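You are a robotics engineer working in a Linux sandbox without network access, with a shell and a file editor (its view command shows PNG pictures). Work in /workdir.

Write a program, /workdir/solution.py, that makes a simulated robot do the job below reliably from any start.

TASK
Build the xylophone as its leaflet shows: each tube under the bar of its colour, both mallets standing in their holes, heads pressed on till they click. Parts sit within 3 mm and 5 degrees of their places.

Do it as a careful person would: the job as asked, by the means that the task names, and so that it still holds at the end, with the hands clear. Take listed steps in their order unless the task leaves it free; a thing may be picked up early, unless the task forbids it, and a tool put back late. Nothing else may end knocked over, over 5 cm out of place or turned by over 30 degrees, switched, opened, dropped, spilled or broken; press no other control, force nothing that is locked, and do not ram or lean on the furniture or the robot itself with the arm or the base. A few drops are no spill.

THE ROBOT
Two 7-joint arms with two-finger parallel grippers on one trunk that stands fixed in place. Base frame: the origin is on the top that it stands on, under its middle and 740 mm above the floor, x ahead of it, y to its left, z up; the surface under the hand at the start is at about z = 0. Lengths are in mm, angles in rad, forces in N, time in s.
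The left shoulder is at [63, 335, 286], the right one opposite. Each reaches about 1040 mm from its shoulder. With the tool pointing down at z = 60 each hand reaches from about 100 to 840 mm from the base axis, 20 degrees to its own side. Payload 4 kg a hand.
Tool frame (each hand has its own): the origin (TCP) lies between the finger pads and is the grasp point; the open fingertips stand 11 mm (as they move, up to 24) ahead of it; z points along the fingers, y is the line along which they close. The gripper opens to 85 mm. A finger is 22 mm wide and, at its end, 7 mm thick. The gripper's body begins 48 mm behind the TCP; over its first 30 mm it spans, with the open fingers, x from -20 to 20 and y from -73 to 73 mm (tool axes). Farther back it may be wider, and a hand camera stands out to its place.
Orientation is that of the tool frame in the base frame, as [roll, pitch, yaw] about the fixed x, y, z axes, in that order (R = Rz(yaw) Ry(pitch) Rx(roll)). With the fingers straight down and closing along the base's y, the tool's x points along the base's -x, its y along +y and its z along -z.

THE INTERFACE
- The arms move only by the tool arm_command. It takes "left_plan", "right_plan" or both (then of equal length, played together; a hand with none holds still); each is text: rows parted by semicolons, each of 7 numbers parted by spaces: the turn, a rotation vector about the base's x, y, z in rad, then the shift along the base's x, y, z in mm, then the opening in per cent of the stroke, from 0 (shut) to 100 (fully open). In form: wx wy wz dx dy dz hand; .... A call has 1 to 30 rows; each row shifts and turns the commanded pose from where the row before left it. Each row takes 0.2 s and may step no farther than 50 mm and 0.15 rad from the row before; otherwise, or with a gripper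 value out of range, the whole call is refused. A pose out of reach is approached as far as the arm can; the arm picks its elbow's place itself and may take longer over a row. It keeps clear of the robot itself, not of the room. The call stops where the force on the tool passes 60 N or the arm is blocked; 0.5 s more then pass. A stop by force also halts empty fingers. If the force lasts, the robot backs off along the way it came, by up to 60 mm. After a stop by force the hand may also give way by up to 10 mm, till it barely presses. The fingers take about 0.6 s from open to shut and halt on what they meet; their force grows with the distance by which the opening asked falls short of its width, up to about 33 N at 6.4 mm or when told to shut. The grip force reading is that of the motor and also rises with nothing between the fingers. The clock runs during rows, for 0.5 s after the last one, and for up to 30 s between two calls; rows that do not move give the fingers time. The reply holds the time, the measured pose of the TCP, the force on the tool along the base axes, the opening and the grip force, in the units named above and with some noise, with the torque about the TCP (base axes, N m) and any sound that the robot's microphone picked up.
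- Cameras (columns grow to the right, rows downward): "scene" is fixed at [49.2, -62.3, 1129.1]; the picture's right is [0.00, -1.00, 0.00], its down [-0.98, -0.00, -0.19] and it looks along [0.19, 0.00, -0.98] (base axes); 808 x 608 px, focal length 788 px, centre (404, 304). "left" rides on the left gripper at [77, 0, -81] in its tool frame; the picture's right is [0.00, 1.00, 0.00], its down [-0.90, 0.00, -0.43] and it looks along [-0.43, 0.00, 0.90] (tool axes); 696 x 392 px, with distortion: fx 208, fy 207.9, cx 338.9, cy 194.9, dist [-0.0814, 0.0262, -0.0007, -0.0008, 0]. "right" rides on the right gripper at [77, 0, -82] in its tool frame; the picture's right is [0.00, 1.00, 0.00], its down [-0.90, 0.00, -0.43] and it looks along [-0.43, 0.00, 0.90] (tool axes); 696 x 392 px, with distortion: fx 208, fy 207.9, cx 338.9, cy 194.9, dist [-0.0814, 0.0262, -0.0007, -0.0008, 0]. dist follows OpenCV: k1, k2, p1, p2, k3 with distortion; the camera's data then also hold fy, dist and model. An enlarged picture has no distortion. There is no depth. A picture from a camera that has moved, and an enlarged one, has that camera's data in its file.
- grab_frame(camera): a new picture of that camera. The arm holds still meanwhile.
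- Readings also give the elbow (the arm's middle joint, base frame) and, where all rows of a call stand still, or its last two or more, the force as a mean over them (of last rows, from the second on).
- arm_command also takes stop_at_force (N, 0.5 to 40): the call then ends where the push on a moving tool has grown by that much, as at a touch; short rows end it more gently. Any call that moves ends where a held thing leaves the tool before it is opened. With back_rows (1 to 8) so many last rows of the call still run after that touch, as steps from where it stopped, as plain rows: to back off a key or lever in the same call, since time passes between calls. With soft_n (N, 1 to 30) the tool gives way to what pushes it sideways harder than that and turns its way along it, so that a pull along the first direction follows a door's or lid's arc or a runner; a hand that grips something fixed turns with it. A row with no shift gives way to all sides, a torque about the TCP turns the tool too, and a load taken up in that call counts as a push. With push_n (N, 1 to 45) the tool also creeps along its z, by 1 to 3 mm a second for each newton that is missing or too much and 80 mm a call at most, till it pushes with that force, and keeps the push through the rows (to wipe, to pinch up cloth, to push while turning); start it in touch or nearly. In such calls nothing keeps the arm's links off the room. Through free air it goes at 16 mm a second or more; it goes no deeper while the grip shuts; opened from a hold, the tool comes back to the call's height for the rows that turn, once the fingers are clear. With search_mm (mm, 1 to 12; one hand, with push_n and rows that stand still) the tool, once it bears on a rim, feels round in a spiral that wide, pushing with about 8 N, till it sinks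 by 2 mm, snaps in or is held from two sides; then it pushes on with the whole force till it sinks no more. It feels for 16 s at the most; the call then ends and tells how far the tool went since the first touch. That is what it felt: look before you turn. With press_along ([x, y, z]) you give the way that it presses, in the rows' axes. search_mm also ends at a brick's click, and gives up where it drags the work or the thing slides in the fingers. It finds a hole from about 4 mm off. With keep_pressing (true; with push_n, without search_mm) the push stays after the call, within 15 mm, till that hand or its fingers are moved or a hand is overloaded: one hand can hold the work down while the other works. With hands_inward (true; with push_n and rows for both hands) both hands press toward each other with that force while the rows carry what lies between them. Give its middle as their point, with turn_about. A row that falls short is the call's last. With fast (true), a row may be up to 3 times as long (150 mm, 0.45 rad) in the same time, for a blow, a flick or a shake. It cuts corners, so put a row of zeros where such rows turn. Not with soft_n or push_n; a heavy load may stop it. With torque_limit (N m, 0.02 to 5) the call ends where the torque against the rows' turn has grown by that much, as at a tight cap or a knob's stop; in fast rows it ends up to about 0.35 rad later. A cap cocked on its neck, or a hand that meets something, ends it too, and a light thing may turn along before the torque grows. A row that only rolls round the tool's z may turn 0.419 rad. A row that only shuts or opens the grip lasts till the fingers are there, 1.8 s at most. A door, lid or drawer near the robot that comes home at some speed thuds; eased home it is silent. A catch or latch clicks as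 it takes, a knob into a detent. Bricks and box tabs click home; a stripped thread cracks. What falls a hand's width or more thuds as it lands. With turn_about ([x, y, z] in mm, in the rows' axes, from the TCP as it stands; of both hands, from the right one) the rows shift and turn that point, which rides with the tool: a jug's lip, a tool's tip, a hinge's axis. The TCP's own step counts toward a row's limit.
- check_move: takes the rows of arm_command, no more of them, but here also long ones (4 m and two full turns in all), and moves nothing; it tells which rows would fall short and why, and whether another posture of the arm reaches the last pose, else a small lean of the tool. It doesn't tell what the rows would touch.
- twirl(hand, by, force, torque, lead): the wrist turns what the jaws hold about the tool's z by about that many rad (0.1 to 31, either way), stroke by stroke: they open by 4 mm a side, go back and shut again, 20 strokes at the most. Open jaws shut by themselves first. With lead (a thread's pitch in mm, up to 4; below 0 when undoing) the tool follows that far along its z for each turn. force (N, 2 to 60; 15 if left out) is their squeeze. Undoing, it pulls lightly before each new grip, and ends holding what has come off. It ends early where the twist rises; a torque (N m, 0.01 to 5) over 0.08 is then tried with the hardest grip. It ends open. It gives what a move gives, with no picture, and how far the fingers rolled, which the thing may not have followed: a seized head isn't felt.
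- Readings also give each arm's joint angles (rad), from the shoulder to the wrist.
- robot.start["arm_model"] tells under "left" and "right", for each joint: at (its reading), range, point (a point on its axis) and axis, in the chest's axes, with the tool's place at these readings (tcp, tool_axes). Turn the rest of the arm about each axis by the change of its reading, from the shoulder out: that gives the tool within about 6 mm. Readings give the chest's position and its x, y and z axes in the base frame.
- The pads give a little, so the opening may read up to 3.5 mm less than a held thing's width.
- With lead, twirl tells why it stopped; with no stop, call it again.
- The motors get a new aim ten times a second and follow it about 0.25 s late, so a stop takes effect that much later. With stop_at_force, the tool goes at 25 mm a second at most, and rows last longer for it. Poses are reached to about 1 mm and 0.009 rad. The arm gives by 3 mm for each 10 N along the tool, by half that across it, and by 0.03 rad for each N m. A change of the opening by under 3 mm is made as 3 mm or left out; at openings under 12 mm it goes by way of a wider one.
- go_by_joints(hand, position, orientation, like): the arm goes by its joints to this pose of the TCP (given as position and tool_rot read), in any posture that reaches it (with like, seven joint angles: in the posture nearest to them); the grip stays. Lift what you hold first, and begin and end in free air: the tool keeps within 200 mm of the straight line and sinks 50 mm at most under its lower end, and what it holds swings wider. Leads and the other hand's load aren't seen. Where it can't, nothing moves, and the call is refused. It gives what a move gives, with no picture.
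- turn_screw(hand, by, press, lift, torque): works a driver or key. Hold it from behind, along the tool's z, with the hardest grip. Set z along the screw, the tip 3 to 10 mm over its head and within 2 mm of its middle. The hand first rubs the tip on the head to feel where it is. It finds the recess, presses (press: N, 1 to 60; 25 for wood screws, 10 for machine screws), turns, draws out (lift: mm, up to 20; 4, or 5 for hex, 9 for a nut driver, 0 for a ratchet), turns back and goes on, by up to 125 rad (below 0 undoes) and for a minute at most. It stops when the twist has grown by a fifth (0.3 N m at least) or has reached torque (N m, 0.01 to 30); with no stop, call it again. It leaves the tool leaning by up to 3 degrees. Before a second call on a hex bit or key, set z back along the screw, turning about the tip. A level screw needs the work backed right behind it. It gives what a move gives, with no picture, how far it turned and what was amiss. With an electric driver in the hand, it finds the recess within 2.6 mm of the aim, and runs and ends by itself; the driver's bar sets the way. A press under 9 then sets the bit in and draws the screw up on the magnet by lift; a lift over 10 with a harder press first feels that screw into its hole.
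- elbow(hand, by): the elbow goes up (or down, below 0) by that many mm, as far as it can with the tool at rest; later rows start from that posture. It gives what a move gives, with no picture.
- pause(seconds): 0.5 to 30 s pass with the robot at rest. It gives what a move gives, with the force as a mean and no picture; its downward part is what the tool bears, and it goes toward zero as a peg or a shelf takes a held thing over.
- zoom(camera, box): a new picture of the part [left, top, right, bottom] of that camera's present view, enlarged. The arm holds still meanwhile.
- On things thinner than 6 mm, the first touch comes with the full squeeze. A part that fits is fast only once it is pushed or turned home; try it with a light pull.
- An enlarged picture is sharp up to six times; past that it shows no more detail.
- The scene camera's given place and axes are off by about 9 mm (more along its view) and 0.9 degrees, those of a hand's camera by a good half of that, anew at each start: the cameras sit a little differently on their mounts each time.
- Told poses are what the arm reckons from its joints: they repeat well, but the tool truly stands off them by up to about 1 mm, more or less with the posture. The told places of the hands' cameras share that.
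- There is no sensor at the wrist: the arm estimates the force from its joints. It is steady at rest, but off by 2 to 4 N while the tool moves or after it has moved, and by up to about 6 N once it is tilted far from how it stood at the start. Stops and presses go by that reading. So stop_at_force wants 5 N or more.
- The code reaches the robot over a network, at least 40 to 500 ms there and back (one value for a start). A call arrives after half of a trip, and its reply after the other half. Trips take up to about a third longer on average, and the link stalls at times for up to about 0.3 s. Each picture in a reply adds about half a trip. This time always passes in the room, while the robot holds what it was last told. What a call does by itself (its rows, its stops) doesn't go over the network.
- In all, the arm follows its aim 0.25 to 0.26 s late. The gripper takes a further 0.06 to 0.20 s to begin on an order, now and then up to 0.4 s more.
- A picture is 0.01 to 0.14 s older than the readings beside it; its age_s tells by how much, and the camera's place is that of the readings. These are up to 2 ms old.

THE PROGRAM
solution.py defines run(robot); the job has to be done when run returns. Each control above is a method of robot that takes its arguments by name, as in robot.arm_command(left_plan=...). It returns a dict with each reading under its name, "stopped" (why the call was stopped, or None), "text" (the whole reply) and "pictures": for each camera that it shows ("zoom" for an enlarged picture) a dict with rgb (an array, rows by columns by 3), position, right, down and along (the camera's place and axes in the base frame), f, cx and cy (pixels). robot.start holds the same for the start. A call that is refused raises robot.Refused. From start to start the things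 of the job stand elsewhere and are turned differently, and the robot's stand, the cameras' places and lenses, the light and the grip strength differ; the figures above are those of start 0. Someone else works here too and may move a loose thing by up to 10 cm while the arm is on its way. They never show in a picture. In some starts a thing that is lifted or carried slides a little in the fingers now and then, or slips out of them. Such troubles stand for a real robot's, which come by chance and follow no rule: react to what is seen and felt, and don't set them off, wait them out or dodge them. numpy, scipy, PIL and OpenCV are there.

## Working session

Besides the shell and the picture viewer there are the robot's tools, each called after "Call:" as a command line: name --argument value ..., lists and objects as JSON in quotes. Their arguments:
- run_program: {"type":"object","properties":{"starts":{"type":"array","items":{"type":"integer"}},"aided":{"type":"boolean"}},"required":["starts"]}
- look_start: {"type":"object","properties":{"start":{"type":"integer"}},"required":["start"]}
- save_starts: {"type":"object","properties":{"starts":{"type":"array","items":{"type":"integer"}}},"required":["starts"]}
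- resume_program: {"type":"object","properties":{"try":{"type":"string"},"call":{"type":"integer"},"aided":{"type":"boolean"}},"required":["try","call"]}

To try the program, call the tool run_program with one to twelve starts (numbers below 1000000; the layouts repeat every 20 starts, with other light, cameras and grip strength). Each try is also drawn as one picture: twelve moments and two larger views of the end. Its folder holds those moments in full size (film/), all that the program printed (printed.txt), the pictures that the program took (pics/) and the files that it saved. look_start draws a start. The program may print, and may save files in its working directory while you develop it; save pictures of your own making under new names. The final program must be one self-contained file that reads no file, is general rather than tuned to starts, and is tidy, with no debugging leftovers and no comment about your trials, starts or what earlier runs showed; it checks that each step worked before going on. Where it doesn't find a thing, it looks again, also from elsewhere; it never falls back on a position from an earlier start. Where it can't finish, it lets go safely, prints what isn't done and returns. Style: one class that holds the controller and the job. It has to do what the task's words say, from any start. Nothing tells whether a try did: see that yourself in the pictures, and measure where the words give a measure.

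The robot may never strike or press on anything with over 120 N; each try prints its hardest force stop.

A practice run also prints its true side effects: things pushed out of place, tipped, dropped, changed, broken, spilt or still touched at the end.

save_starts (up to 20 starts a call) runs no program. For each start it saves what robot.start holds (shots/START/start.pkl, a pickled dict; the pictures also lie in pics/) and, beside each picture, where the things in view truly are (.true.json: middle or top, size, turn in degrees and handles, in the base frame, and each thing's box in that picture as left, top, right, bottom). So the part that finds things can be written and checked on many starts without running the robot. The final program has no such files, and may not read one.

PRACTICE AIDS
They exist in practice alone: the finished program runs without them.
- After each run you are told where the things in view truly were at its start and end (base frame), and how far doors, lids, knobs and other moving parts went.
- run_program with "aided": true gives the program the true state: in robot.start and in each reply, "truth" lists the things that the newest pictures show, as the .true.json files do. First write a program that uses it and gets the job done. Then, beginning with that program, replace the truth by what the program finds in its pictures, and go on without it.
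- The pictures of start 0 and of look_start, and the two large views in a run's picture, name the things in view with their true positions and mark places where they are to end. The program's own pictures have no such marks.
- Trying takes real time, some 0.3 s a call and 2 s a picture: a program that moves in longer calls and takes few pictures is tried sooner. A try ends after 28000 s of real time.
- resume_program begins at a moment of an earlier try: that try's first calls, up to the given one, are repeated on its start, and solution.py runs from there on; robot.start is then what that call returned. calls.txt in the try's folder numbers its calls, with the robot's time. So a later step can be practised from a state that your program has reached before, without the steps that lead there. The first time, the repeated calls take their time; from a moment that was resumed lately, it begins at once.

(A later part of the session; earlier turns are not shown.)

View /workdir/v/a.jpg

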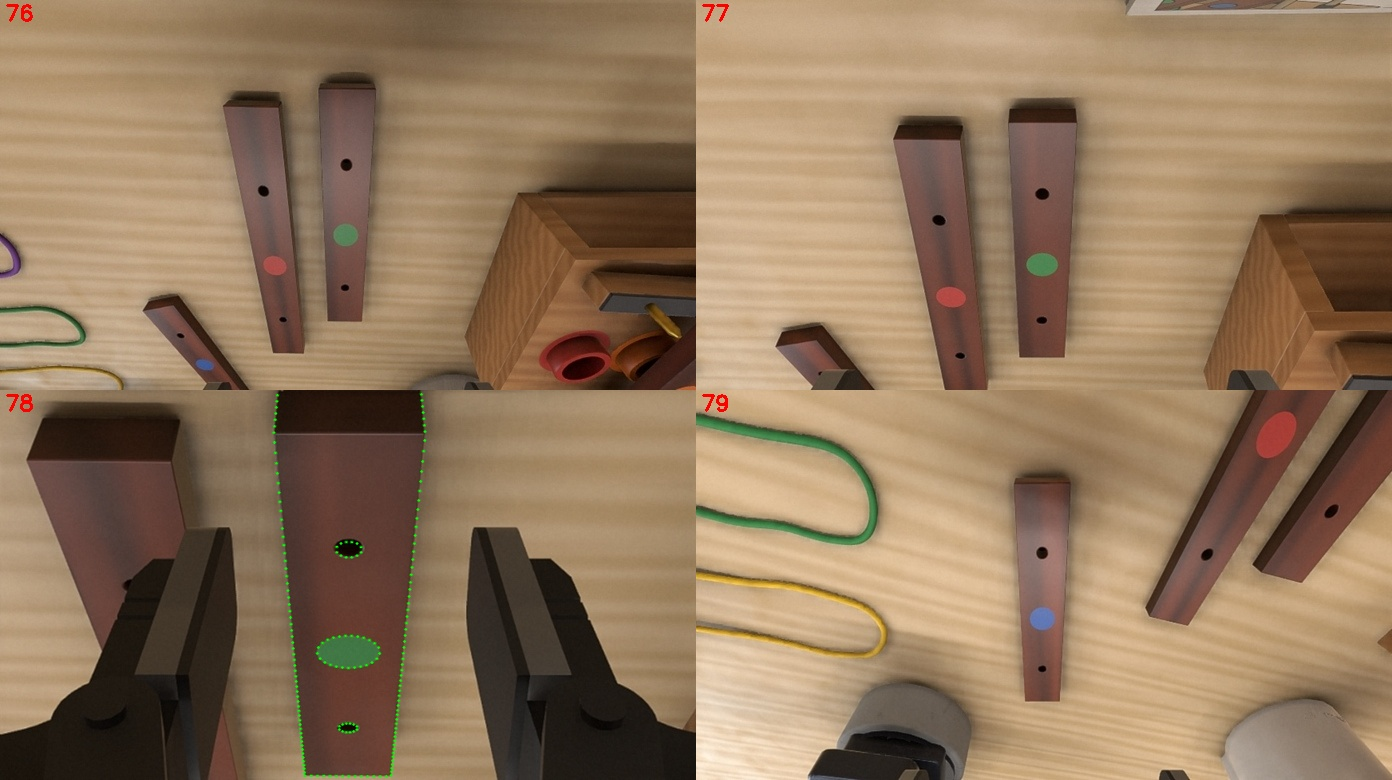

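```bash
cd /workdir && wc -l src/*.py harness.py && cat src/a_geometry.py src/b_models.py
```

```text
  199 src/a_geometry.py
  122 src/b_models.py
  214 src/c_vision.py
   32 src/d_map.py
   79 src/d_search.py
  152 src/e_paths.py
  682 src/f_job.py
   70 harness.py
 1550 total
"""Builds the xylophone of the leaflet: tubes, bars, mallet sticks, mallet heads.

Every thing is a model of convex solids and flat circles. The same models serve to find
the things in the hand cameras' pictures, to measure a part between the fingers, and to
draw the height map on which grips and ways are checked. Lengths are in mm, angles in
rad, and a pose is a 4 x 4 matrix.
"""
from functools import lru_cache
from itertools import product
from types import SimpleNamespace as Record

import cv2
import numpy as np
from scipy.linalg import block_diag
from scipy.ndimage import maximum_filter1d
from scipy.optimize import least_squares
from scipy.spatial import ConvexHull
from scipy.spatial.transform import Rotation

DEG = np.pi / 180
UP = np.array([0.0, 0.0, 1.0])
HANDS = ("left", "right")


# ---------------------------------------------------------------- geometry

def pose(position=(0, 0, 0), turn=(0, 0, 0)):
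    result = np.eye(4)
    result[:3, :3] = cv2.Rodrigues(np.array(turn, float))[0]
    result[:3, 3] = position
    return result


def pose_from_axes(position, x, y, z):
    result = pose(position)
    result[:3, :3] = Rotation.from_matrix(np.column_stack([x, y, z])).as_matrix()
    return result


def inverse(frame):
    return np.linalg.inv(frame)


def apply(frame, points):
    return np.asarray(points, float) @ frame[:3, :3].T + frame[:3, 3]


def raised(frame, height):
    return pose(height * UP) @ frame


def difference(start, end):
    """The turn and the shift, in base axes, that lead from one pose to another."""
    turn = Rotation.from_matrix(end[:3, :3] @ start[:3, :3].T).as_rotvec()
    return np.r_[turn, end[:3, 3] - start[:3, 3]]


def nudged(frame, step, pivot=None):
    """The pose turned about a pivot (by default its origin) and shifted, in base axes."""
    pivot = frame[:3, 3] if pivot is None else pivot
    return pose(pivot + step[3:], step[:3]) @ pose(-pivot) @ frame


def unit(vector):
    return vector / np.linalg.norm(vector, axis=-1, keepdims=True)


def downward(position, yaw, pitch=0.0):
    """A tool pose with the fingers down and the camera on the side given by yaw."""
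    return pose(position, yaw * UP) @ pose(turn=(np.pi, 0, 0)) @ pose(turn=(0, pitch, 0))


def circle(radius, centre=(0, 0, 0), count=48):
    angles = np.linspace(0, 2 * np.pi, count, endpoint=False)
    return radius * np.column_stack([np.cos(angles), np.sin(angles), 0 * angles]) + centre


def lathe(*profile, count=48):
    return np.vstack([circle(radius, (0, 0, z), count) for radius, z in profile])


def block(xs, ys, zs):
    return np.array(list(product(xs, ys, zs)), float)


def prism(xs, corners):
    return np.array([(x, y, z) for x in xs for y, z in corners], float)


def skin(solids, spacing):
    """Points spread over the surface of convex solids."""
    points = []
    for solid in solids:
        for a, b, c in solid[ConvexHull(solid).simplices]:
            count = int(np.linalg.norm([a - b, b - c, c - a], axis=1).max() / spacing) + 1
            i, j = np.triu_indices(count + 1)
            points.append(a + np.outer(i, b - a) / count + np.outer(j - i, c - a) / count)
    points = np.vstack(points)
    corners = np.vstack(solids)
    kept = np.unique(np.round(points / (0.6 * spacing)), axis=0, return_index=True)[1]
    return np.vstack([points[kept], corners])


# ---------------------------------------------------------------- the hand and the arm

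STROKE = 85.0
PAD_HALF_WIDTH = 11.0


def finger_tip(gap):
    """How far the fingertips stand ahead of the TCP at an opening."""
    return np.sqrt(57.5 ** 2 - (gap / 2 - 5.5) ** 2) - 33.0


@lru_cache(maxsize=None)
def finger_solids(gap):
    y, tip = gap / 2, finger_tip(gap)
    knuckle = -88 + 0.3 * (STROKE - gap)
    side = [
        block((-11, 11), (y, y + 7.5), (tip - 38, tip)),
        prism((-9, 9), [(y + 5, tip - 5), (y + 12.5, tip - 6), (y + 32, tip - 47),
                        (y + 2, tip - 47)]),
        prism((-15, 15), [(y + 21, tip - 45), (y + 33, tip - 48), (69, knuckle),
                          (64, knuckle - 8), (30, -88)]),
        prism((-20, 20), [(y + 1, tip - 38), (y + 14, tip - 40), (20, -80), (6, -78)]),
    ]
    return side + [solid * (1, -1, 1) for solid in side]


HAND_BODY = [
    prism((-20, 20), [(-22, -47), (22, -47), (43, -78), (-43, -78), (38, -95), (-38, -95)]),
    lathe((30, -84), (40, -96), (42, -240), (56, -265), (56, -360), count=12),
    block((-59, -30), (-19, 19), (-118, -75)),
    prism((-17, 17), [(60, -87), (84, -75), (101, -106), (77, -119), (35, -126), (35, -112)]
          )[:, [1, 0, 2]],
    block((25, 73), (-47, 47), (-168, -134)),
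]
BODY_POINTS = skin(HAND_BODY, 9)


@lru_cache(maxsize=None)
def finger_points(gap):
    return skin(finger_solids(gap), 5)


def hand_points(gap):
    return np.vstack([finger_points(gap), BODY_POINTS])


def read_arm(start, hand):
    """The arm's joints in the base frame, from the model that the robot gives."""
    model = start["arm_model"][hand]
    chest = pose_from_axes(start["chest position"], *start["chest axes"])
    return Record(at=np.array(model["at"]), range=np.array(model["range"]),
                  points=apply(chest, model["point"]),
                  axes=unit(np.array(model["axis"]) @ chest[:3, :3].T),
                  tool=chest @ pose_from_axes(model["tcp"], *model["tool_axes"]))


def forward(arm, angles):
    """The tool's pose, and each joint's point and axis, at these joint angles."""
    link, points, axes = np.eye(4), [], []
    for point, axis, angle in zip(arm.points, arm.axes, angles - arm.at):
        points.append(apply(link, point))
        axes.append(link[:3, :3] @ axis)
        joint = pose(point, angle * axis)
        joint[:3, 3] -= joint[:3, :3] @ point
        link = link @ joint
    return link @ arm.tool, np.array(points), np.array(axes)


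def posture(arm, target):
    """Joint angles that reach a pose with the elbow up and room to spare, or None."""
    wrist = apply(target, (0, 0, -310)) - arm.points[1]
    if not 265 < np.linalg.norm(wrist) < 722:
        return None
    heading = np.arctan2(wrist[1], wrist[0]) * arm.axes[0, 2]
    free = [0, 1, 3, 4, 5, 6]
    for swivel in (0, 0.5, -0.5, 1, -1):
        angles = np.array([heading + swivel, 0.4, swivel, 1.6, 0, 1.1, 0])
        for _ in range(25):
            tool, points, axes = forward(arm, angles)
            error = difference(tool, target) / (1, 1, 1, 300, 300, 300)
            if np.abs(error).max() < 2e-3:
                break
            slopes = np.hstack([axes, np.cross(axes, tool[:3, 3] - points) / 300])[free]
            step = np.linalg.solve(slopes @ slopes.T + 2e-3 * np.eye(6), slopes @ error)
            angles[free] += step * min(1, 0.8 / np.abs(step).max())
        else:
            continue
        if np.cos(angles[4]) < -0.5:
            angles[4:] = angles[4] + np.pi, -angles[5], angles[6] + np.pi
        angles = (angles + np.pi) % (2 * np.pi) - np.pi
        spare = np.minimum(angles - arm.range[:, 0], arm.range[:, 1] - angles)
        if (spare > (0.2, 0.1, 0.1, 0.04, 0.2, 0.06, 0.15)).all() and points[3, 2] > 340:
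            return angles
    return None




# ---------------------------------------------------------------- the things

NOTES = ("red", "orange", "yellow", "green", "blue")
TUBE_HEIGHTS = (75, 66, 58, 48, 42)
BAR_LENGTHS = (190, 179, 168, 157, 146)
RING_PLACES = (105, 63, 21, -21, -63)
MALLET_HOLES = ((32, -115), (-32, -115))
PIN_SHARE = 0.276
PLATE_TOP, RAIL_TOP, PIN_TOP = 76.0, 94.0, 113.0
COLLAR, BAR_THICKNESS, HEAD_HEIGHT = 12.0, 12.0, 23.0
STICK_LENGTH, HANDLE_LENGTH = 170.0, 70.0
HOLE_DEPTH, SOCKET_DEPTH = 45.0, 13.5


def solid(points, colour=None):
    return Record(points=points, colour=colour)


def mark(points, colour=None, outside=False):
    """A flat outline, anticlockwise from the side that shows, and the colour that it bounds."""
    return Record(points=points, colour=colour, outside=outside)


def tube_model(colour, height):
    neck = height - COLLAR
    return Record(
        kind="tube", name=f"{colour} tube", colour=colour, height=height, width=30.0,
        feet=[(0, 0, 0)], entry=4.0, drops=(0, 4, 9, 15),
        solids=[solid(lathe((13.9, neck), (14.7, neck + 1), (14.7, height - 1), (13.9, height))),
                solid(lathe((10.8, 0), (12.3, 2), (12.3, neck)))],
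        marks=[mark(circle(10.9, (0, 0, height)), "dark")])


def bar_model(colour, length):
    top = BAR_THICKNESS
    holes = [(side * PIN_SHARE * length, 0, top) for side in (-1, 1)]
    return Record(
        kind="bar", name=f"{colour} bar", colour=colour, height=top, width=28.0,
        feet=holes, entry=2.2, drops=(0, 3, 6),
        solids=[solid(block((-length / 2, length / 2), (-14, 14), (0, top)), "rosewood")],
        marks=[mark(circle(8, (0, 0, top)), colour)] + [mark(circle(2.8, hole)) for hole in holes])


def stick_model():
    end = STICK_LENGTH
    return Record(
        kind="stick", name="mallet stick", colour="black", height=end, width=7.0,
        feet=[(0, 0, 0)], entry=4.0, drops=(0, 8),
        solids=[solid(lathe((4, 0), (5.35, 2), (5.35, HANDLE_LENGTH)), "dark"),
                solid(lathe((3.25, HANDLE_LENGTH), (3.25, end - 2), (2.3, end)))],
        marks=[])


def head_model():
    top = HEAD_HEIGHT
    return Record(
        kind="head", name="mallet head", colour="white", height=top, width=25.0,
        feet=[(0, 0, 0)], entry=3.0, drops=(0,),
        solids=[solid(lathe((11, 0), (12.5, 2), (12.5, top - 3), (10, top)))],
        marks=[mark(circle(11.8, (0, 0, top - 1)), "white")])


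def frame_model():
    solids = [solid(block((-65, 65), (-135, 135), (0, PLATE_TOP)), "beech")]
    marks = [mark(circle(6.25, (x, y, PLATE_TOP)), "dark") for x, y in MALLET_HOLES]
    for colour, y in zip(NOTES, RING_PLACES):
        marks += [mark(circle(19, (0, y, PLATE_TOP)), colour),
                  mark(circle(14.66, (0, y, PLATE_TOP)), colour, outside=True)]
    for side in (-1, 1):
        pins = np.array([(side * PIN_SHARE * length, y, 0)
                         for length, y in zip(BAR_LENGTHS, RING_PLACES)])
        along = unit(pins[0] - pins[-1])
        across = 5.5 * np.cross(along, UP)
        first, last = pins[0] + 20 * along, pins[-1] - 20 * along
        strip = np.array([first + across, first - across, last - across, last + across])
        marks.append(mark(strip + RAIL_TOP * UP, "black"))
        solids.append(solid(np.vstack([strip + PLATE_TOP * UP, strip + RAIL_TOP * UP])))
        solids += [solid(lathe((2.5, RAIL_TOP), (2.5, PIN_TOP), count=8) + pin) for pin in pins]
    return Record(kind="frame", name="frame", solids=solids, marks=marks)


def rest_model():
    beams = [solid(block((x - 5, x + 5), (-42, 42), (0, 21))) for x in (-52, 52)]
    return Record(kind="rest", solids=[solid(block((-60, 60), (-42, 42), (0, 5)))] + beams)


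def leaflet_model():
    """The leaning sheet, with its origin in the middle of its foot."""
    sheet = np.array([(x, y, z) for x, z in ((0, 2), (193, 265)) for y in (-210, 210)], float)
    return Record(kind="leaflet", solids=[solid(sheet, "white")], marks=[])


FRAME, REST, LEAFLET = frame_model(), rest_model(), leaflet_model()
LEAFLET_STEPS = [block((x, 200), (-210, 210), (0, 1.37 * (x + 8))) for x in range(0, 193, 8)]


def kit():
    """The parts in the leaflet's order, each with its seat and how deep it goes in there."""
    def part(model, seat, depth, base=None):
        return Record(model=model, seat=pose(seat), depth=depth, base=base, pose=None,
                      last_seen=None, seated=False, failures=[], setbacks=0)

    tubes = [part(tube_model(colour, height), (0, y, PLATE_TOP + COLLAR - height), height - COLLAR)
             for colour, height, y in zip(NOTES, TUBE_HEIGHTS, RING_PLACES)]
    bars = [part(bar_model(colour, length), (0, y, RAIL_TOP), PIN_TOP - RAIL_TOP)
            for colour, length, y in zip(NOTES, BAR_LENGTHS, RING_PLACES)]
    stick, head = stick_model(), head_model()
    sticks = [part(stick, (x, y, PLATE_TOP - HOLE_DEPTH), HOLE_DEPTH) for x, y in MALLET_HOLES]
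    heads = [part(head, apply(base.seat, (0, 0, STICK_LENGTH - SOCKET_DEPTH)), SOCKET_DEPTH, base)
             for base in sticks]
    return tubes[::-1], bars, sticks, heads


def placed_solids(model, placed):
    return [apply(placed, part.points) for part in model.solids]


def middle_of(model, placed):
    """The middle of a part's first solid."""
    return apply(placed, model.solids[0].points.mean(axis=0))
```

```bash
cd /workdir && cat src/c_vision.py src/d_map.py src/d_search.py src/e_paths.py
```

```text
# ---------------------------------------------------------------- pictures

TABLE_TINT = (0.13, 0.25)

# Each colour is a region in r = log(R/G), y = log(G/B) and the log of the relative
# brightness v; its terms are all positive inside the region.
COLOUR_RULES = {
    "red": lambda r, y, v: (r - 0.45, 0.1 + 0.35 * r - y, y + 0.2),
    "orange": lambda r, y, v: (r - 0.42, r - 0.22 - 0.4 * y, y - 0.1 - 0.35 * r),
    "yellow": lambda r, y, v: (y - 0.35 - r, r + 0.1, y - 0.52),
    "green": lambda r, y, v: (-0.1 - r, y),
    "blue": lambda r, y, v: (0.1 - r, -0.22 - y),
    "rosewood": lambda r, y, v: (r - y + 0.02, r - 0.06, y + 0.25, (0.1 - v) / 3),
    "beech": lambda r, y, v: (r - 0.23, y - 0.6 * r, 0.35 + r - y),
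    "black": lambda r, y, v: (0.14 - r, r + 0.3, 0.16 - y, y + 0.35, (-0.3 - v) / 3),
    "white": lambda r, y, v: (0.2 - 0.5 * r - y, 0.16 - r, r + 0.15, y + 0.2, (v + 0.8) / 3),
}


def tints(image):
    logs = np.log(cv2.GaussianBlur(image, (0, 0), 1.0) + 6)
    return logs[..., 0] - logs[..., 1], logs[..., 1] - logs[..., 2], logs.mean(axis=2)


def colour_cast(views):
    """How far a camera shifts the tints, judged by the commonest one: the table's."""
    samples = np.hstack([np.reshape(tints(view.image[::4, ::4])[:2], (2, -1)) for view in views]).T
    mode = np.median(samples, axis=0)
    for radius in (0.15, 0.1, 0.06, 0.06):
        mode = np.median(samples[np.linalg.norm(samples - mode, axis=1) < radius], axis=0)
    return mode - TABLE_TINT


def make_view(picture, lens, gap):
    """A picture with its camera's corrected pose and a mask of what the fingers leave free."""
    told = pose_from_axes(picture["position"], picture["right"], picture["down"], picture["along"])
    view = Record(image=cv2.GaussianBlur(picture["rgb"].astype(np.float32), (0, 0), 0.7),
                  told=told, camera=told @ lens.correction, tool=told @ inverse(lens.mount),
                  focal=picture["f"], middle=np.array([picture["cx"], picture["cy"]]) - 0.5,
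                  lens=lens, likeness={})
    view.free = np.zeros(view.image.shape[:2], np.float32)
    view.free[3:-3, 3:-3] = 1
    return masked(view, [apply(view.tool, points) for points in finger_solids(round(gap)) + HAND_BODY[:1]])


def masked(view, solids):
    """The view without what these solids hide."""
    free = view.free.copy()
    for points in solids:
        hull = cv2.convexHull(project(view, points).astype(np.int32))
        cv2.fillConvexPoly(free, hull, 0)
        cv2.polylines(free, [hull], True, 0, int(view.focal / 40))
    return Record(**{**vars(view), "free": free})


def project(view, points):
    seen = (points - view.camera[:3, 3]) @ view.camera[:3, :3]
    return view.focal * seen[..., :2] / np.maximum(seen[..., 2:], 5) + view.middle


def on_level(view, pixels, height):
    """Where the rays through these pixels meet a level plane."""
    rays = np.insert((pixels - view.middle) / view.focal, 2, 1, axis=-1) @ view.camera[:3, :3].T
    eye = view.camera[:3, 3]
    return eye + rays * (height - eye[2]) / np.minimum(rays[..., 2:], -0.05)


def sample(image, pixels):
    grid = np.atleast_3d(pixels.T).T.astype(np.float32) if pixels.ndim == 2 else pixels
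    values = cv2.remap(image, grid.astype(np.float32), None, cv2.INTER_LINEAR)
    return values.reshape(pixels.shape[:-1] + image.shape[2:])


def likeness(view, colour):
    """For each pixel, from 0 to 1, how well it has a colour."""
    if colour not in view.likeness:
        r, y, v = tints(view.image)
        v = v - np.percentile(v[::4, ::4], 65)
        if colour == "dark":
            values = -v / 1.4
        else:
            terms = COLOUR_RULES[colour](r - view.lens.cast[0], y - view.lens.cast[1], v)
            values = 0.5 + 0.5 * np.tanh(np.min(terms, axis=0) / 0.07)
        view.likeness[colour] = values.astype(np.float32)
    return view.likeness[colour]


def contour(view, model, placed, heights=None):
    """Points on the model's edges that a view should show, with outward normals in pixels."""
    drawn = [part for part in model.solids if model.kind != "frame" or part.colour]
    shapes = [project(view, apply(placed, part.points)).astype(np.float32) for part in drawn]
    orders = [cv2.convexHull(shape, returnPoints=False).ravel() for shape in shapes]
    loops = [(part.points[order], part.colour, 1, part) for part, order in zip(drawn, orders)]
    for part in model.marks:
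        if cv2.contourArea(project(view, apply(placed, part.points)).astype(np.float32), True) < 0:
            loops.append((part.points, part.colour, 1 if part.outside else -1, None))
    found = []
    for loop, (corners, colour, sense, owner) in enumerate(loops):
        corners = np.vstack([corners, corners[:1]])
        steps = np.diff(project(view, apply(placed, corners)), axis=0)
        run = np.r_[0, np.cumsum(np.linalg.norm(steps, axis=1) + 1e-6)]
        count = int(np.clip(run[-1] / 6, 12, 160))
        at = np.interp((np.arange(count) + 0.5) * run[-1] / count, run, np.arange(len(run)))
        edge = at.astype(int)
        points = corners[edge] + (at - edge)[:, None] * (corners[edge + 1] - corners[edge])
        pixels = project(view, apply(placed, points))
        kept = np.ones(count, bool)
        for part, shape, order in zip(drawn, shapes, orders):
            if owner is not None and part is not owner:
                kept &= ~within(shape[order], pixels)
        normals = sense * unit(steps[edge][:, ::-1] * (1, -1) + 1e-9)
        weights = np.full(count, (0.5 if not colour else 1 if owner else 1.5) / np.sqrt(count))
        columns = points, pixels, normals, np.full(count, colour or ""), weights, np.full(count, loop)
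        found.append([column[kept] for column in columns])
    points, pixels, normals, colours, weights, loops = map(np.concatenate, zip(*found))
    shown = sample(view.free, pixels) > 0.99
    if heights is not None:
        shown &= in_sight(heights, apply(placed, points), view.camera[:3, 3])
    return Record(points=points[shown], pixels=pixels[shown], normals=normals[shown],
                  colours=colours[shown], weights=weights[shown], loops=loops[shown],
                  share=weights[shown].sum() / weights.sum())


def within(polygon, pixels):
    sides = np.roll(polygon, -1, axis=0) - polygon
    offsets = pixels[:, None] - polygon
    left = sides[:, 0] * offsets[..., 1] - sides[:, 1] * offsets[..., 0]
    return (left > -1.5 * np.linalg.norm(sides, axis=1)).all(axis=1)


def across(edges, offsets):
    return edges.pixels[:, None] + edges.normals[:, None] * np.asarray(offsets)[:, None]


def colour_profiles(view, edges, offsets):
    """For each edge point, the likeness of its own colour along its normal."""
    lines = across(edges, offsets)
    profiles = np.zeros(lines.shape[:2])
    for colour in set(edges.colours) - {""}:
        own = edges.colours == colour
        profiles[own] = sample(likeness(view, colour), lines[own])
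    return profiles


def find_edges(view, edges, reach, by_colour=False, by_contrast=True):
    """For each edge point, the offset in pixels of the picture's edge, and its strength."""
    offsets = np.linspace(-reach, reach, 2 * int(max(reach / 1.2, 6)) + 1)
    inner, outer = (sample(view.image, across(edges, offsets + side)) for side in (-1, 1))
    steps = np.linalg.norm(inner - outer, axis=2) / (np.linalg.norm(inner + outer, axis=2) + 150)
    steps *= 33 * by_contrast
    if by_colour:
        inner, outer = (colour_profiles(view, edges, offsets + side) for side in (-2, 2))
        steps = np.where(edges.colours[:, None] == "", steps, 2 * (inner - outer))
    steps *= sample(view.free, across(edges, offsets))
    best = np.argmax(steps * np.exp(-0.5 * (offsets / reach) ** 2), axis=1).clip(1, len(offsets) - 2)
    before, peak, after = (steps[np.arange(len(best)), best + k] for k in (-1, 0, 1))
    bend = np.minimum(before - 2 * peak + after, -1e-6)
    gaps = offsets[best] + np.clip(0.5 * (before - after) / bend, -1, 1) * (offsets[1] - offsets[0])
    return gaps, np.clip(peak - 0.25, 0, 1) * (np.abs(gaps) < 0.95 * reach)


def fit(views, model, guess, spread, reach, heights=None, axes=None):
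    """The pose at which a model's edges lie on those of the pictures.

    The guess may be off by `spread`: three turns and three shifts in the frame `axes`.
    Edges are sought up to `reach` mm from it, first by colour and at last by contrast.
    """
    axes = pose(guess[:3, 3]) if axes is None else axes
    spread, state = np.asarray(spread, float), np.zeros(6)
    rest = inverse(axes) @ guess
    scales = [view.focal / np.linalg.norm(guess[:3, 3] - view.camera[:3, 3]) for view in views]
    stages = [reach, reach, reach / 2, reach / 4, 0, 0]
    for stage in stages:
        placed = axes @ pose(state[3:], state[:3]) @ rest
        slopes, swells, gaps, weights = [], [], [], []
        for view, scale in zip(views, scales):
            edges = contour(view, model, placed, heights)
            if len(edges.points) < 8:
                continue
            width = max(stage * scale, 4) if stage else max(0.8 * scale, 3)
            gap, strength = find_edges(view, edges, width, by_colour=stage > 0, by_contrast=stage < 3)
            moved = [project(view, apply(axes @ pose(s[3:], s[:3]) @ rest, edges.points))
                     for s in state + 1e-4 * np.eye(6)]
            slopes.append(((moved - edges.pixels) * edges.normals).sum(axis=2).T / 1e-4 / width)
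            swells.append((edges.loops[:, None] == np.unique(edges.loops)) * (0.5 + 0.15 * scale) / width)
            gaps.append(gap / width)
            weights.append(strength)
        if not gaps:
            break
        slopes = np.hstack([np.vstack(slopes) * spread, block_diag(*swells)])
        gaps, weights, step = np.hstack(gaps), np.hstack(weights), np.zeros(slopes.shape[1])
        pull = np.r_[state / spread, step[6:]]
        for tolerance in (1, 0.5, 0.3, 0.2):
            trust = 3 * weights / (1 + ((gaps - slopes @ step) / tolerance) ** 2)
            step = np.linalg.solve((slopes.T * trust) @ slopes + np.eye(len(step)),
                                   (slopes.T * trust) @ gaps - pull)
        state = state + step[:6] * spread
    return axes @ pose(state[3:], state[:3]) @ rest


def agreement(view, model, placed, heights=None):
    """How well a picture bears out a pose (0 to 1), and what share of the edges it can show."""
    edges = contour(view, model, placed, heights)
    if len(edges.points) < 12:
        return 0.0, 0.0
    depth = max(2.5, 1.2 * view.focal / np.linalg.norm(placed[:3, 3] - view.camera[:3, 3]))
    inside, outside = colour_profiles(view, edges, (-depth, depth)).T
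    gap, strength = find_edges(view, edges, depth + 1)
    sharp = strength * (np.abs(gap) < 0.7 * depth)
    step = np.clip((inside - outside) / 0.45, -1, 1)
    support = np.where(edges.colours == "", sharp, 0.6 * step + 0.4 * sharp * (step > -0.2))
    return float(np.average(support, weights=edges.weights)), edges.share


# ---------------------------------------------------------------- the height map

MAP_CORNER = np.array([-350.0, -1200.0])
MAP_SHAPE = (2200, 1400)


def height_map(solids, margin=0):
    """The height of the highest solid over each square millimetre, widened by a margin."""
    heights = np.zeros(MAP_SHAPE, np.float32)
    for points in sorted(solids, key=lambda points: points[:, 2].max()):
        hull = cv2.convexHull(np.round(points[:, :2] - MAP_CORNER).astype(np.int32))
        top = float(points[:, 2].max())
        cv2.fillConvexPoly(heights, hull, top)
        if margin:
            cv2.polylines(heights, [hull], True, top, 2 * margin)
    return heights


def height_under(heights, points):
    cells = np.round(points[..., :2] - MAP_CORNER).astype(int)
    return heights[cells[..., 1].clip(0, MAP_SHAPE[0] - 1), cells[..., 0].clip(0, MAP_SHAPE[1] - 1)]


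def headroom(heights, points):
    return float((points[:, 2] - height_under(heights, points)).min())


def in_sight(heights, points, eye):
    rays = points[:, None] + unit(eye - points)[:, None] * np.geomspace(4, 220, 40)[:, None]
    return (rays[..., 2] > height_under(heights, rays) - 1).all(axis=1)


# ---------------------------------------------------------------- finding things

LEVEL = (1e-4, 1e-4, 0.3, 25, 25, 0.2)


def blobs(view, colour, area, height):
    """The middles, on a level plane, of the patches of a colour whose area is in a range."""
    middles = []
    for threshold in (0.4, 0.85):
        mask = ((likeness(view, colour) > threshold) & (view.free > 0)).astype(np.uint8)
        _, _, sizes, pixels = cv2.connectedComponentsWithStats(mask)
        for size, pixel in zip(sizes[1:, cv2.CC_STAT_AREA], pixels[1:]):
            middle = on_level(view, pixel, height)
            depth = (middle - view.camera[:3, 3]) @ view.camera[:3, 2]
            if (area[0] < size * (depth / view.focal) ** 2 < area[1]
                    and all(np.linalg.norm(middle - other) > 5 for other in middles)):
                middles.append(middle)
    return middles


def frame_guesses(view):
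    """Frame poses at which two coloured patches are rings, or the dots of bars over them."""
    for height in (PLATE_TOP, RAIL_TOP + BAR_THICKNESS):
        patches = [(place, middle) for colour, place in zip(NOTES, RING_PLACES)
                   for middle in blobs(view, colour, (70, 1100), height)]
        for (first, start), (second, end) in product(patches, patches):
            if first > second + 50 and abs(np.linalg.norm(start - end) / (first - second) - 1) < 0.08:
                along = unit(start - end)
                yield pose_from_axes((start - first * along) * (1, 1, 0), np.cross(along, UP), along, UP)


def resting_ways(model):
    """How a part may rest: its pose with the middle of a patch at the origin, and that patch."""
    def way(point, height, turn, colour, area, spread=LEVEL):
        return Record(pose=pose(height * UP, turn) @ pose(-np.array(point, float)), height=height,
                      colour=colour, area=area, spread=spread)

    if model.kind == "bar":
        return [way((0, 0, BAR_THICKNESS), BAR_THICKNESS, (0, 0, 0), model.colour, (60, 400))]
    if model.kind == "stick":
        return [way((0, 0, HANDLE_LENGTH / 2), 19, (0, 90 * DEG, 0), "black", (350, 1400))]
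    top = (0, 0, model.height)
    colour = "dark" if model.kind == "tube" else "white"
    return [way(top, model.height, (0, 0, 0), colour, (200, 900), (1e-4, 1e-4, 1e-4, 25, 25, 0.2))]


def cover(view, model, placed):
    """How well a part's main solid and its coloured marks are filled with their colours."""
    fills = []
    for part in [model.solids[0], *(mark for mark in model.marks if mark.colour == model.colour)]:
        middle = part.points.mean(axis=0)
        core = np.vstack([middle + share * (part.points - middle) for share in (0.3, 0.55, 0.8)])
        pixels = project(view, apply(placed, core))
        colour = part.colour if part.colour in COLOUR_RULES else model.colour
        fills.append(np.average(sample(likeness(view, colour), pixels),
                                weights=sample(view.free, pixels) + 1e-3))
    return float(min(fills))


def sightings(view, model, heights):
    """The poses at which a picture may show a part, each with how well it does."""
    found = []
    for way in resting_ways(model):
        for middle in blobs(view, way.colour, way.area, way.height):
            if middle[0] < -60 or not in_sight(heights, middle[None], view.camera[:3, 3])[0]:
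                continue
            options = [pose(middle * (1, 1, 0), yaw * UP) for yaw in np.arange(0, 180, 7.5) * DEG]
            best = max(options if way.spread[2] > 0.01 else options[:1],
                       key=lambda option: cover(view, model, option @ way.pose))
            if cover(view, model, best @ way.pose) < 0.3:
                continue
            for turn in (0, np.pi) if model.kind == "stick" else (0,):
                placed = fit([view], model, best @ pose(turn=turn * UP) @ way.pose, way.spread, 10,
                             heights, pose(middle))
                score, share = agreement(view, model, placed, heights)
                found.append((score * min(1, cover(view, model, placed) / 0.65), share, placed))
    return found


# ---------------------------------------------------------------- ways

def tilt_and_spin(tool):
    """A tool pose's orientation as a spin about the vertical, followed by a tilt."""
    axis = np.cross(-UP, tool[:3, 2])
    tilt = axis / np.sinc(np.arccos(np.clip(-tool[2, 2], -1, 1)) / np.pi)
    upright = pose(turn=-tilt) @ tool
    return tilt, np.arctan2(upright[1, 0], upright[0, 0])


def sweep(shoulder, start, end, wrist_turn):
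    """Poses from start to end that keep off the shoulder, the last joint turning as given."""
    wrists = [apply(tool, (0, 0, -150)) - shoulder for tool in (start, end)]
    (first_tilt, first_spin), (last_tilt, last_spin) = tilt_and_spin(start), tilt_and_spin(end)
    swing = np.linalg.norm([*(last_tilt - first_tilt), wrist_turn])
    count = int(min(max(np.linalg.norm(wrists[1] - wrists[0]) / 40, swing / 0.26), 24)) + 1
    line = np.linspace(*wrists, count + 1)
    radii = np.linalg.norm(line[:, :2], axis=1, keepdims=True)
    line[:, :2] *= np.maximum(1, min(radii[0], radii[-1], 320) / radii)
    headings = np.unwrap(np.arctan2(line[:, 1], line[:, 0]))
    twist = last_spin - first_spin - (headings[-1] - headings[0])
    twist -= 2 * np.pi * np.round((twist + wrist_turn) / (2 * np.pi))
    spins = first_spin + headings - headings[0] + np.linspace(0, twist, count + 1)
    tilts = np.linspace(first_tilt, last_tilt, count + 1)
    return [pose(shoulder + wrist, tilt) @ downward((0, 0, 0), spin) @ pose((0, 0, 150))
            for wrist, tilt, spin in zip(line, tilts, spins)]


def plan_rows(poses, gap, stride=46.0, turn=0.14):
    """The rows of an arm plan that leads through these poses in steps no longer than given."""
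    rows = []
    for start, end in zip(poses, poses[1:]):
        step = difference(start, end)
        count = int(max(np.linalg.norm(step[:3]) / turn, np.linalg.norm(step[3:]) / stride)) + 1
        numbers = np.r_[step / count, np.clip(100 * gap / STROKE, 0, 100)]
        rows += [" ".join(f"{number:.5f}" for number in numbers)] * count
    return rows


def zoom_box(lens, tool, points):
    """The box in a hand camera's picture that holds these points."""
    seen = apply(inverse(tool @ lens.mount @ lens.correction), points)
    slopes = seen[:, :2] / np.maximum(seen[:, 2:], 0.5 * np.linalg.norm(seen, axis=1)[:, None])
    squares = (slopes ** 2).sum(axis=1, keepdims=True)
    pixels = lens.middle + lens.focal * slopes * (1 + lens.bend[0] * squares
                                                  + lens.bend[1] * squares ** 2)
    low, high = pixels.min(axis=0), pixels.max(axis=0)
    half = lens.size / 2 * np.clip(((high - low) / lens.size).max(), 0.18, 0.6)
    middle = np.clip((low + high) / 2, half + 2, lens.size - half - 2)
    return np.r_[middle - half, middle + half].astype(int).tolist()


def read_lens(picture, tool):
    camera = pose_from_axes(*(picture[key] for key in ("position", "right", "down", "along")))
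    return Record(mount=inverse(tool) @ camera, correction=np.eye(4), cast=(0, 0), sure=False,
                  focal=picture["f"], middle=np.array([picture["cx"], picture["cy"]]),
                  bend=picture["dist"], size=np.array(picture["rgb"].shape[1::-1]))


def mount_correction(views, frames):
    """The camera's offset on its mount that makes one level frame of those seen in the views."""
    points = np.vstack([part.points[::6] for part in FRAME.marks])
    targets = [project(view, apply(frame, points)) for view, frame in zip(views, frames)]
    shown = [sample(view.free, pixels) > 0.5 for view, pixels in zip(views, targets)]

    def errors(state):
        world = apply(pose((*state[6:8], 0), state[8] * UP) @ levelled(frames[0]), points)
        gaps = []
        for view, target, kept in zip(views, targets, shown):
            trial = Record(camera=view.told @ pose(state[3:6], state[:3]), focal=view.focal,
                           middle=view.middle)
            scale = np.linalg.norm(world.mean(axis=0) - view.told[:3, 3]) / view.focal
            gaps.append((project(trial, world) - target)[kept].ravel() * scale / np.sqrt(kept.sum()))
        return np.r_[np.concatenate(gaps), 10 * state[:3], 0.02 * state[3:6]]

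    result = least_squares(errors, np.zeros(9), x_scale="jac")
    return pose(result.x[3:6], result.x[:3]), np.sqrt(2 * result.cost / len(views))


def levelled(frame):
    return pose(frame[:3, 3] * (1, 1, 0), np.arctan2(frame[1, 0], frame[0, 0]) * UP)


# ---------------------------------------------------------------- grips

def grips(model):
    """The ways to hold a part, best first: the tool's pose in the part's frame and its cost."""
    if model.kind == "bar":
        ways = [((x, 0, 3 + 6 * np.cos(pitch * DEG) + PAD_HALF_WIDTH * abs(np.sin(pitch * DEG))),
                 6, pitch, abs(x) / 70 + abs(pitch) / 50 + (pitch > 0) * pitch / 50)
                for x in (0, 30, -30, 55, -55, 72, -72) for pitch in (0, -20, 20, -40, 40, -55, 55)]
    elif model.kind == "stick":
        ways = [((0, 0, z), 5, pitch, abs(z - 105) / 30 + abs(pitch + 45) / 20)
                for z in (105, 95, 115) for pitch in (-45, -55, -35, -65, -75, -90)]
        ways.append(((0, 0, 90), 3, -90, 3))
    else:
        bite = 7.0 if model.kind == "tube" else 9.0
        ways = [((0, 0, model.height - 5), bite, pitch, abs(pitch) / 40 + (pitch > 0) * pitch / 20)
                for pitch in (0, -12, 12, -25, 25, -40, 40, -55)]
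    tip = finger_tip(model.width)
    found = [Record(pose=downward(point, 0, pitch * DEG) @ pose((0, 0, bite - tip)), cost=cost)
             for point, bite, pitch, cost in ways]
    return sorted(found, key=lambda grip: grip.cost)


def spins(model):
    """The turns about its own z axis that leave a part as it is."""
    return [pose(turn=angle * DEG * UP) for angle in range(0, 360, 180 if model.kind == "bar" else 15)]


def crowding(maps, tool, gaps):
    """What it costs to have the hand at a pose, by how near it comes to other things."""
    points = apply(tool, np.vstack([hand_points(round(gaps[0]))]
                                   + [finger_points(round(gap)) for gap in gaps[1:]]))
    points[:, 2] -= 0.06 * np.maximum(np.linalg.norm(points - tool[:3, 3], axis=1) - 35, 0)
    for heights, cost in zip(maps, (np.inf, 1.5, 0.5)):
        if headroom(heights, points) < 0.8:
            return cost
    return 0.0


def strain(arm, tool):
    """What it costs an arm to have its tool at a pose, by its reach and the turn of its wrist."""
    x, y, z = apply(tool, (0, 0, -310)) - arm.points[1]
    twist = np.angle(np.exp(1j * (tilt_and_spin(tool)[1] - np.arctan2(y, x))))
    reach = np.linalg.norm((x, y, z))
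    return 0.08 * twist ** 2 + (max(reach - 600, 360 - reach, 0) / 100) ** 2


def cheapest(arm, options, height):
    """Of the options for a tool pose, the cheapest that the arm reaches, also higher up."""
    costs = [option.cost + strain(arm, option.tool) for option in options]
    for index in np.argsort(costs)[:14]:
        tool = options[index].tool
        if np.isfinite(costs[index]) and all(
                posture(arm, raised(tool, lift)) is not None for lift in (0, height)):
            return Record(**{**vars(options[index]), "cost": costs[index]})
    return None


def centred(model, grip):
    """A grip as it is once the closing pads have squared the part up between them."""
    part = inverse(grip)
    if model.kind == "bar":
        wrong, right = part[:3, 1], np.array([0, np.sign(part[1, 1]), 0])
    else:
        wrong, right = part[:3, 2], unit(part[:3, 2] * (1, 0, 1))
    axis = part[:3, 0 if model.kind == "bar" else 2]
    held = part[:3, 3] + axis * ((np.array([0, 0, 18]) - part[:3, 3]) @ axis)
    return inverse(nudged(part, np.r_[np.cross(wrong, right), 0, -held[1], 0], held))
```

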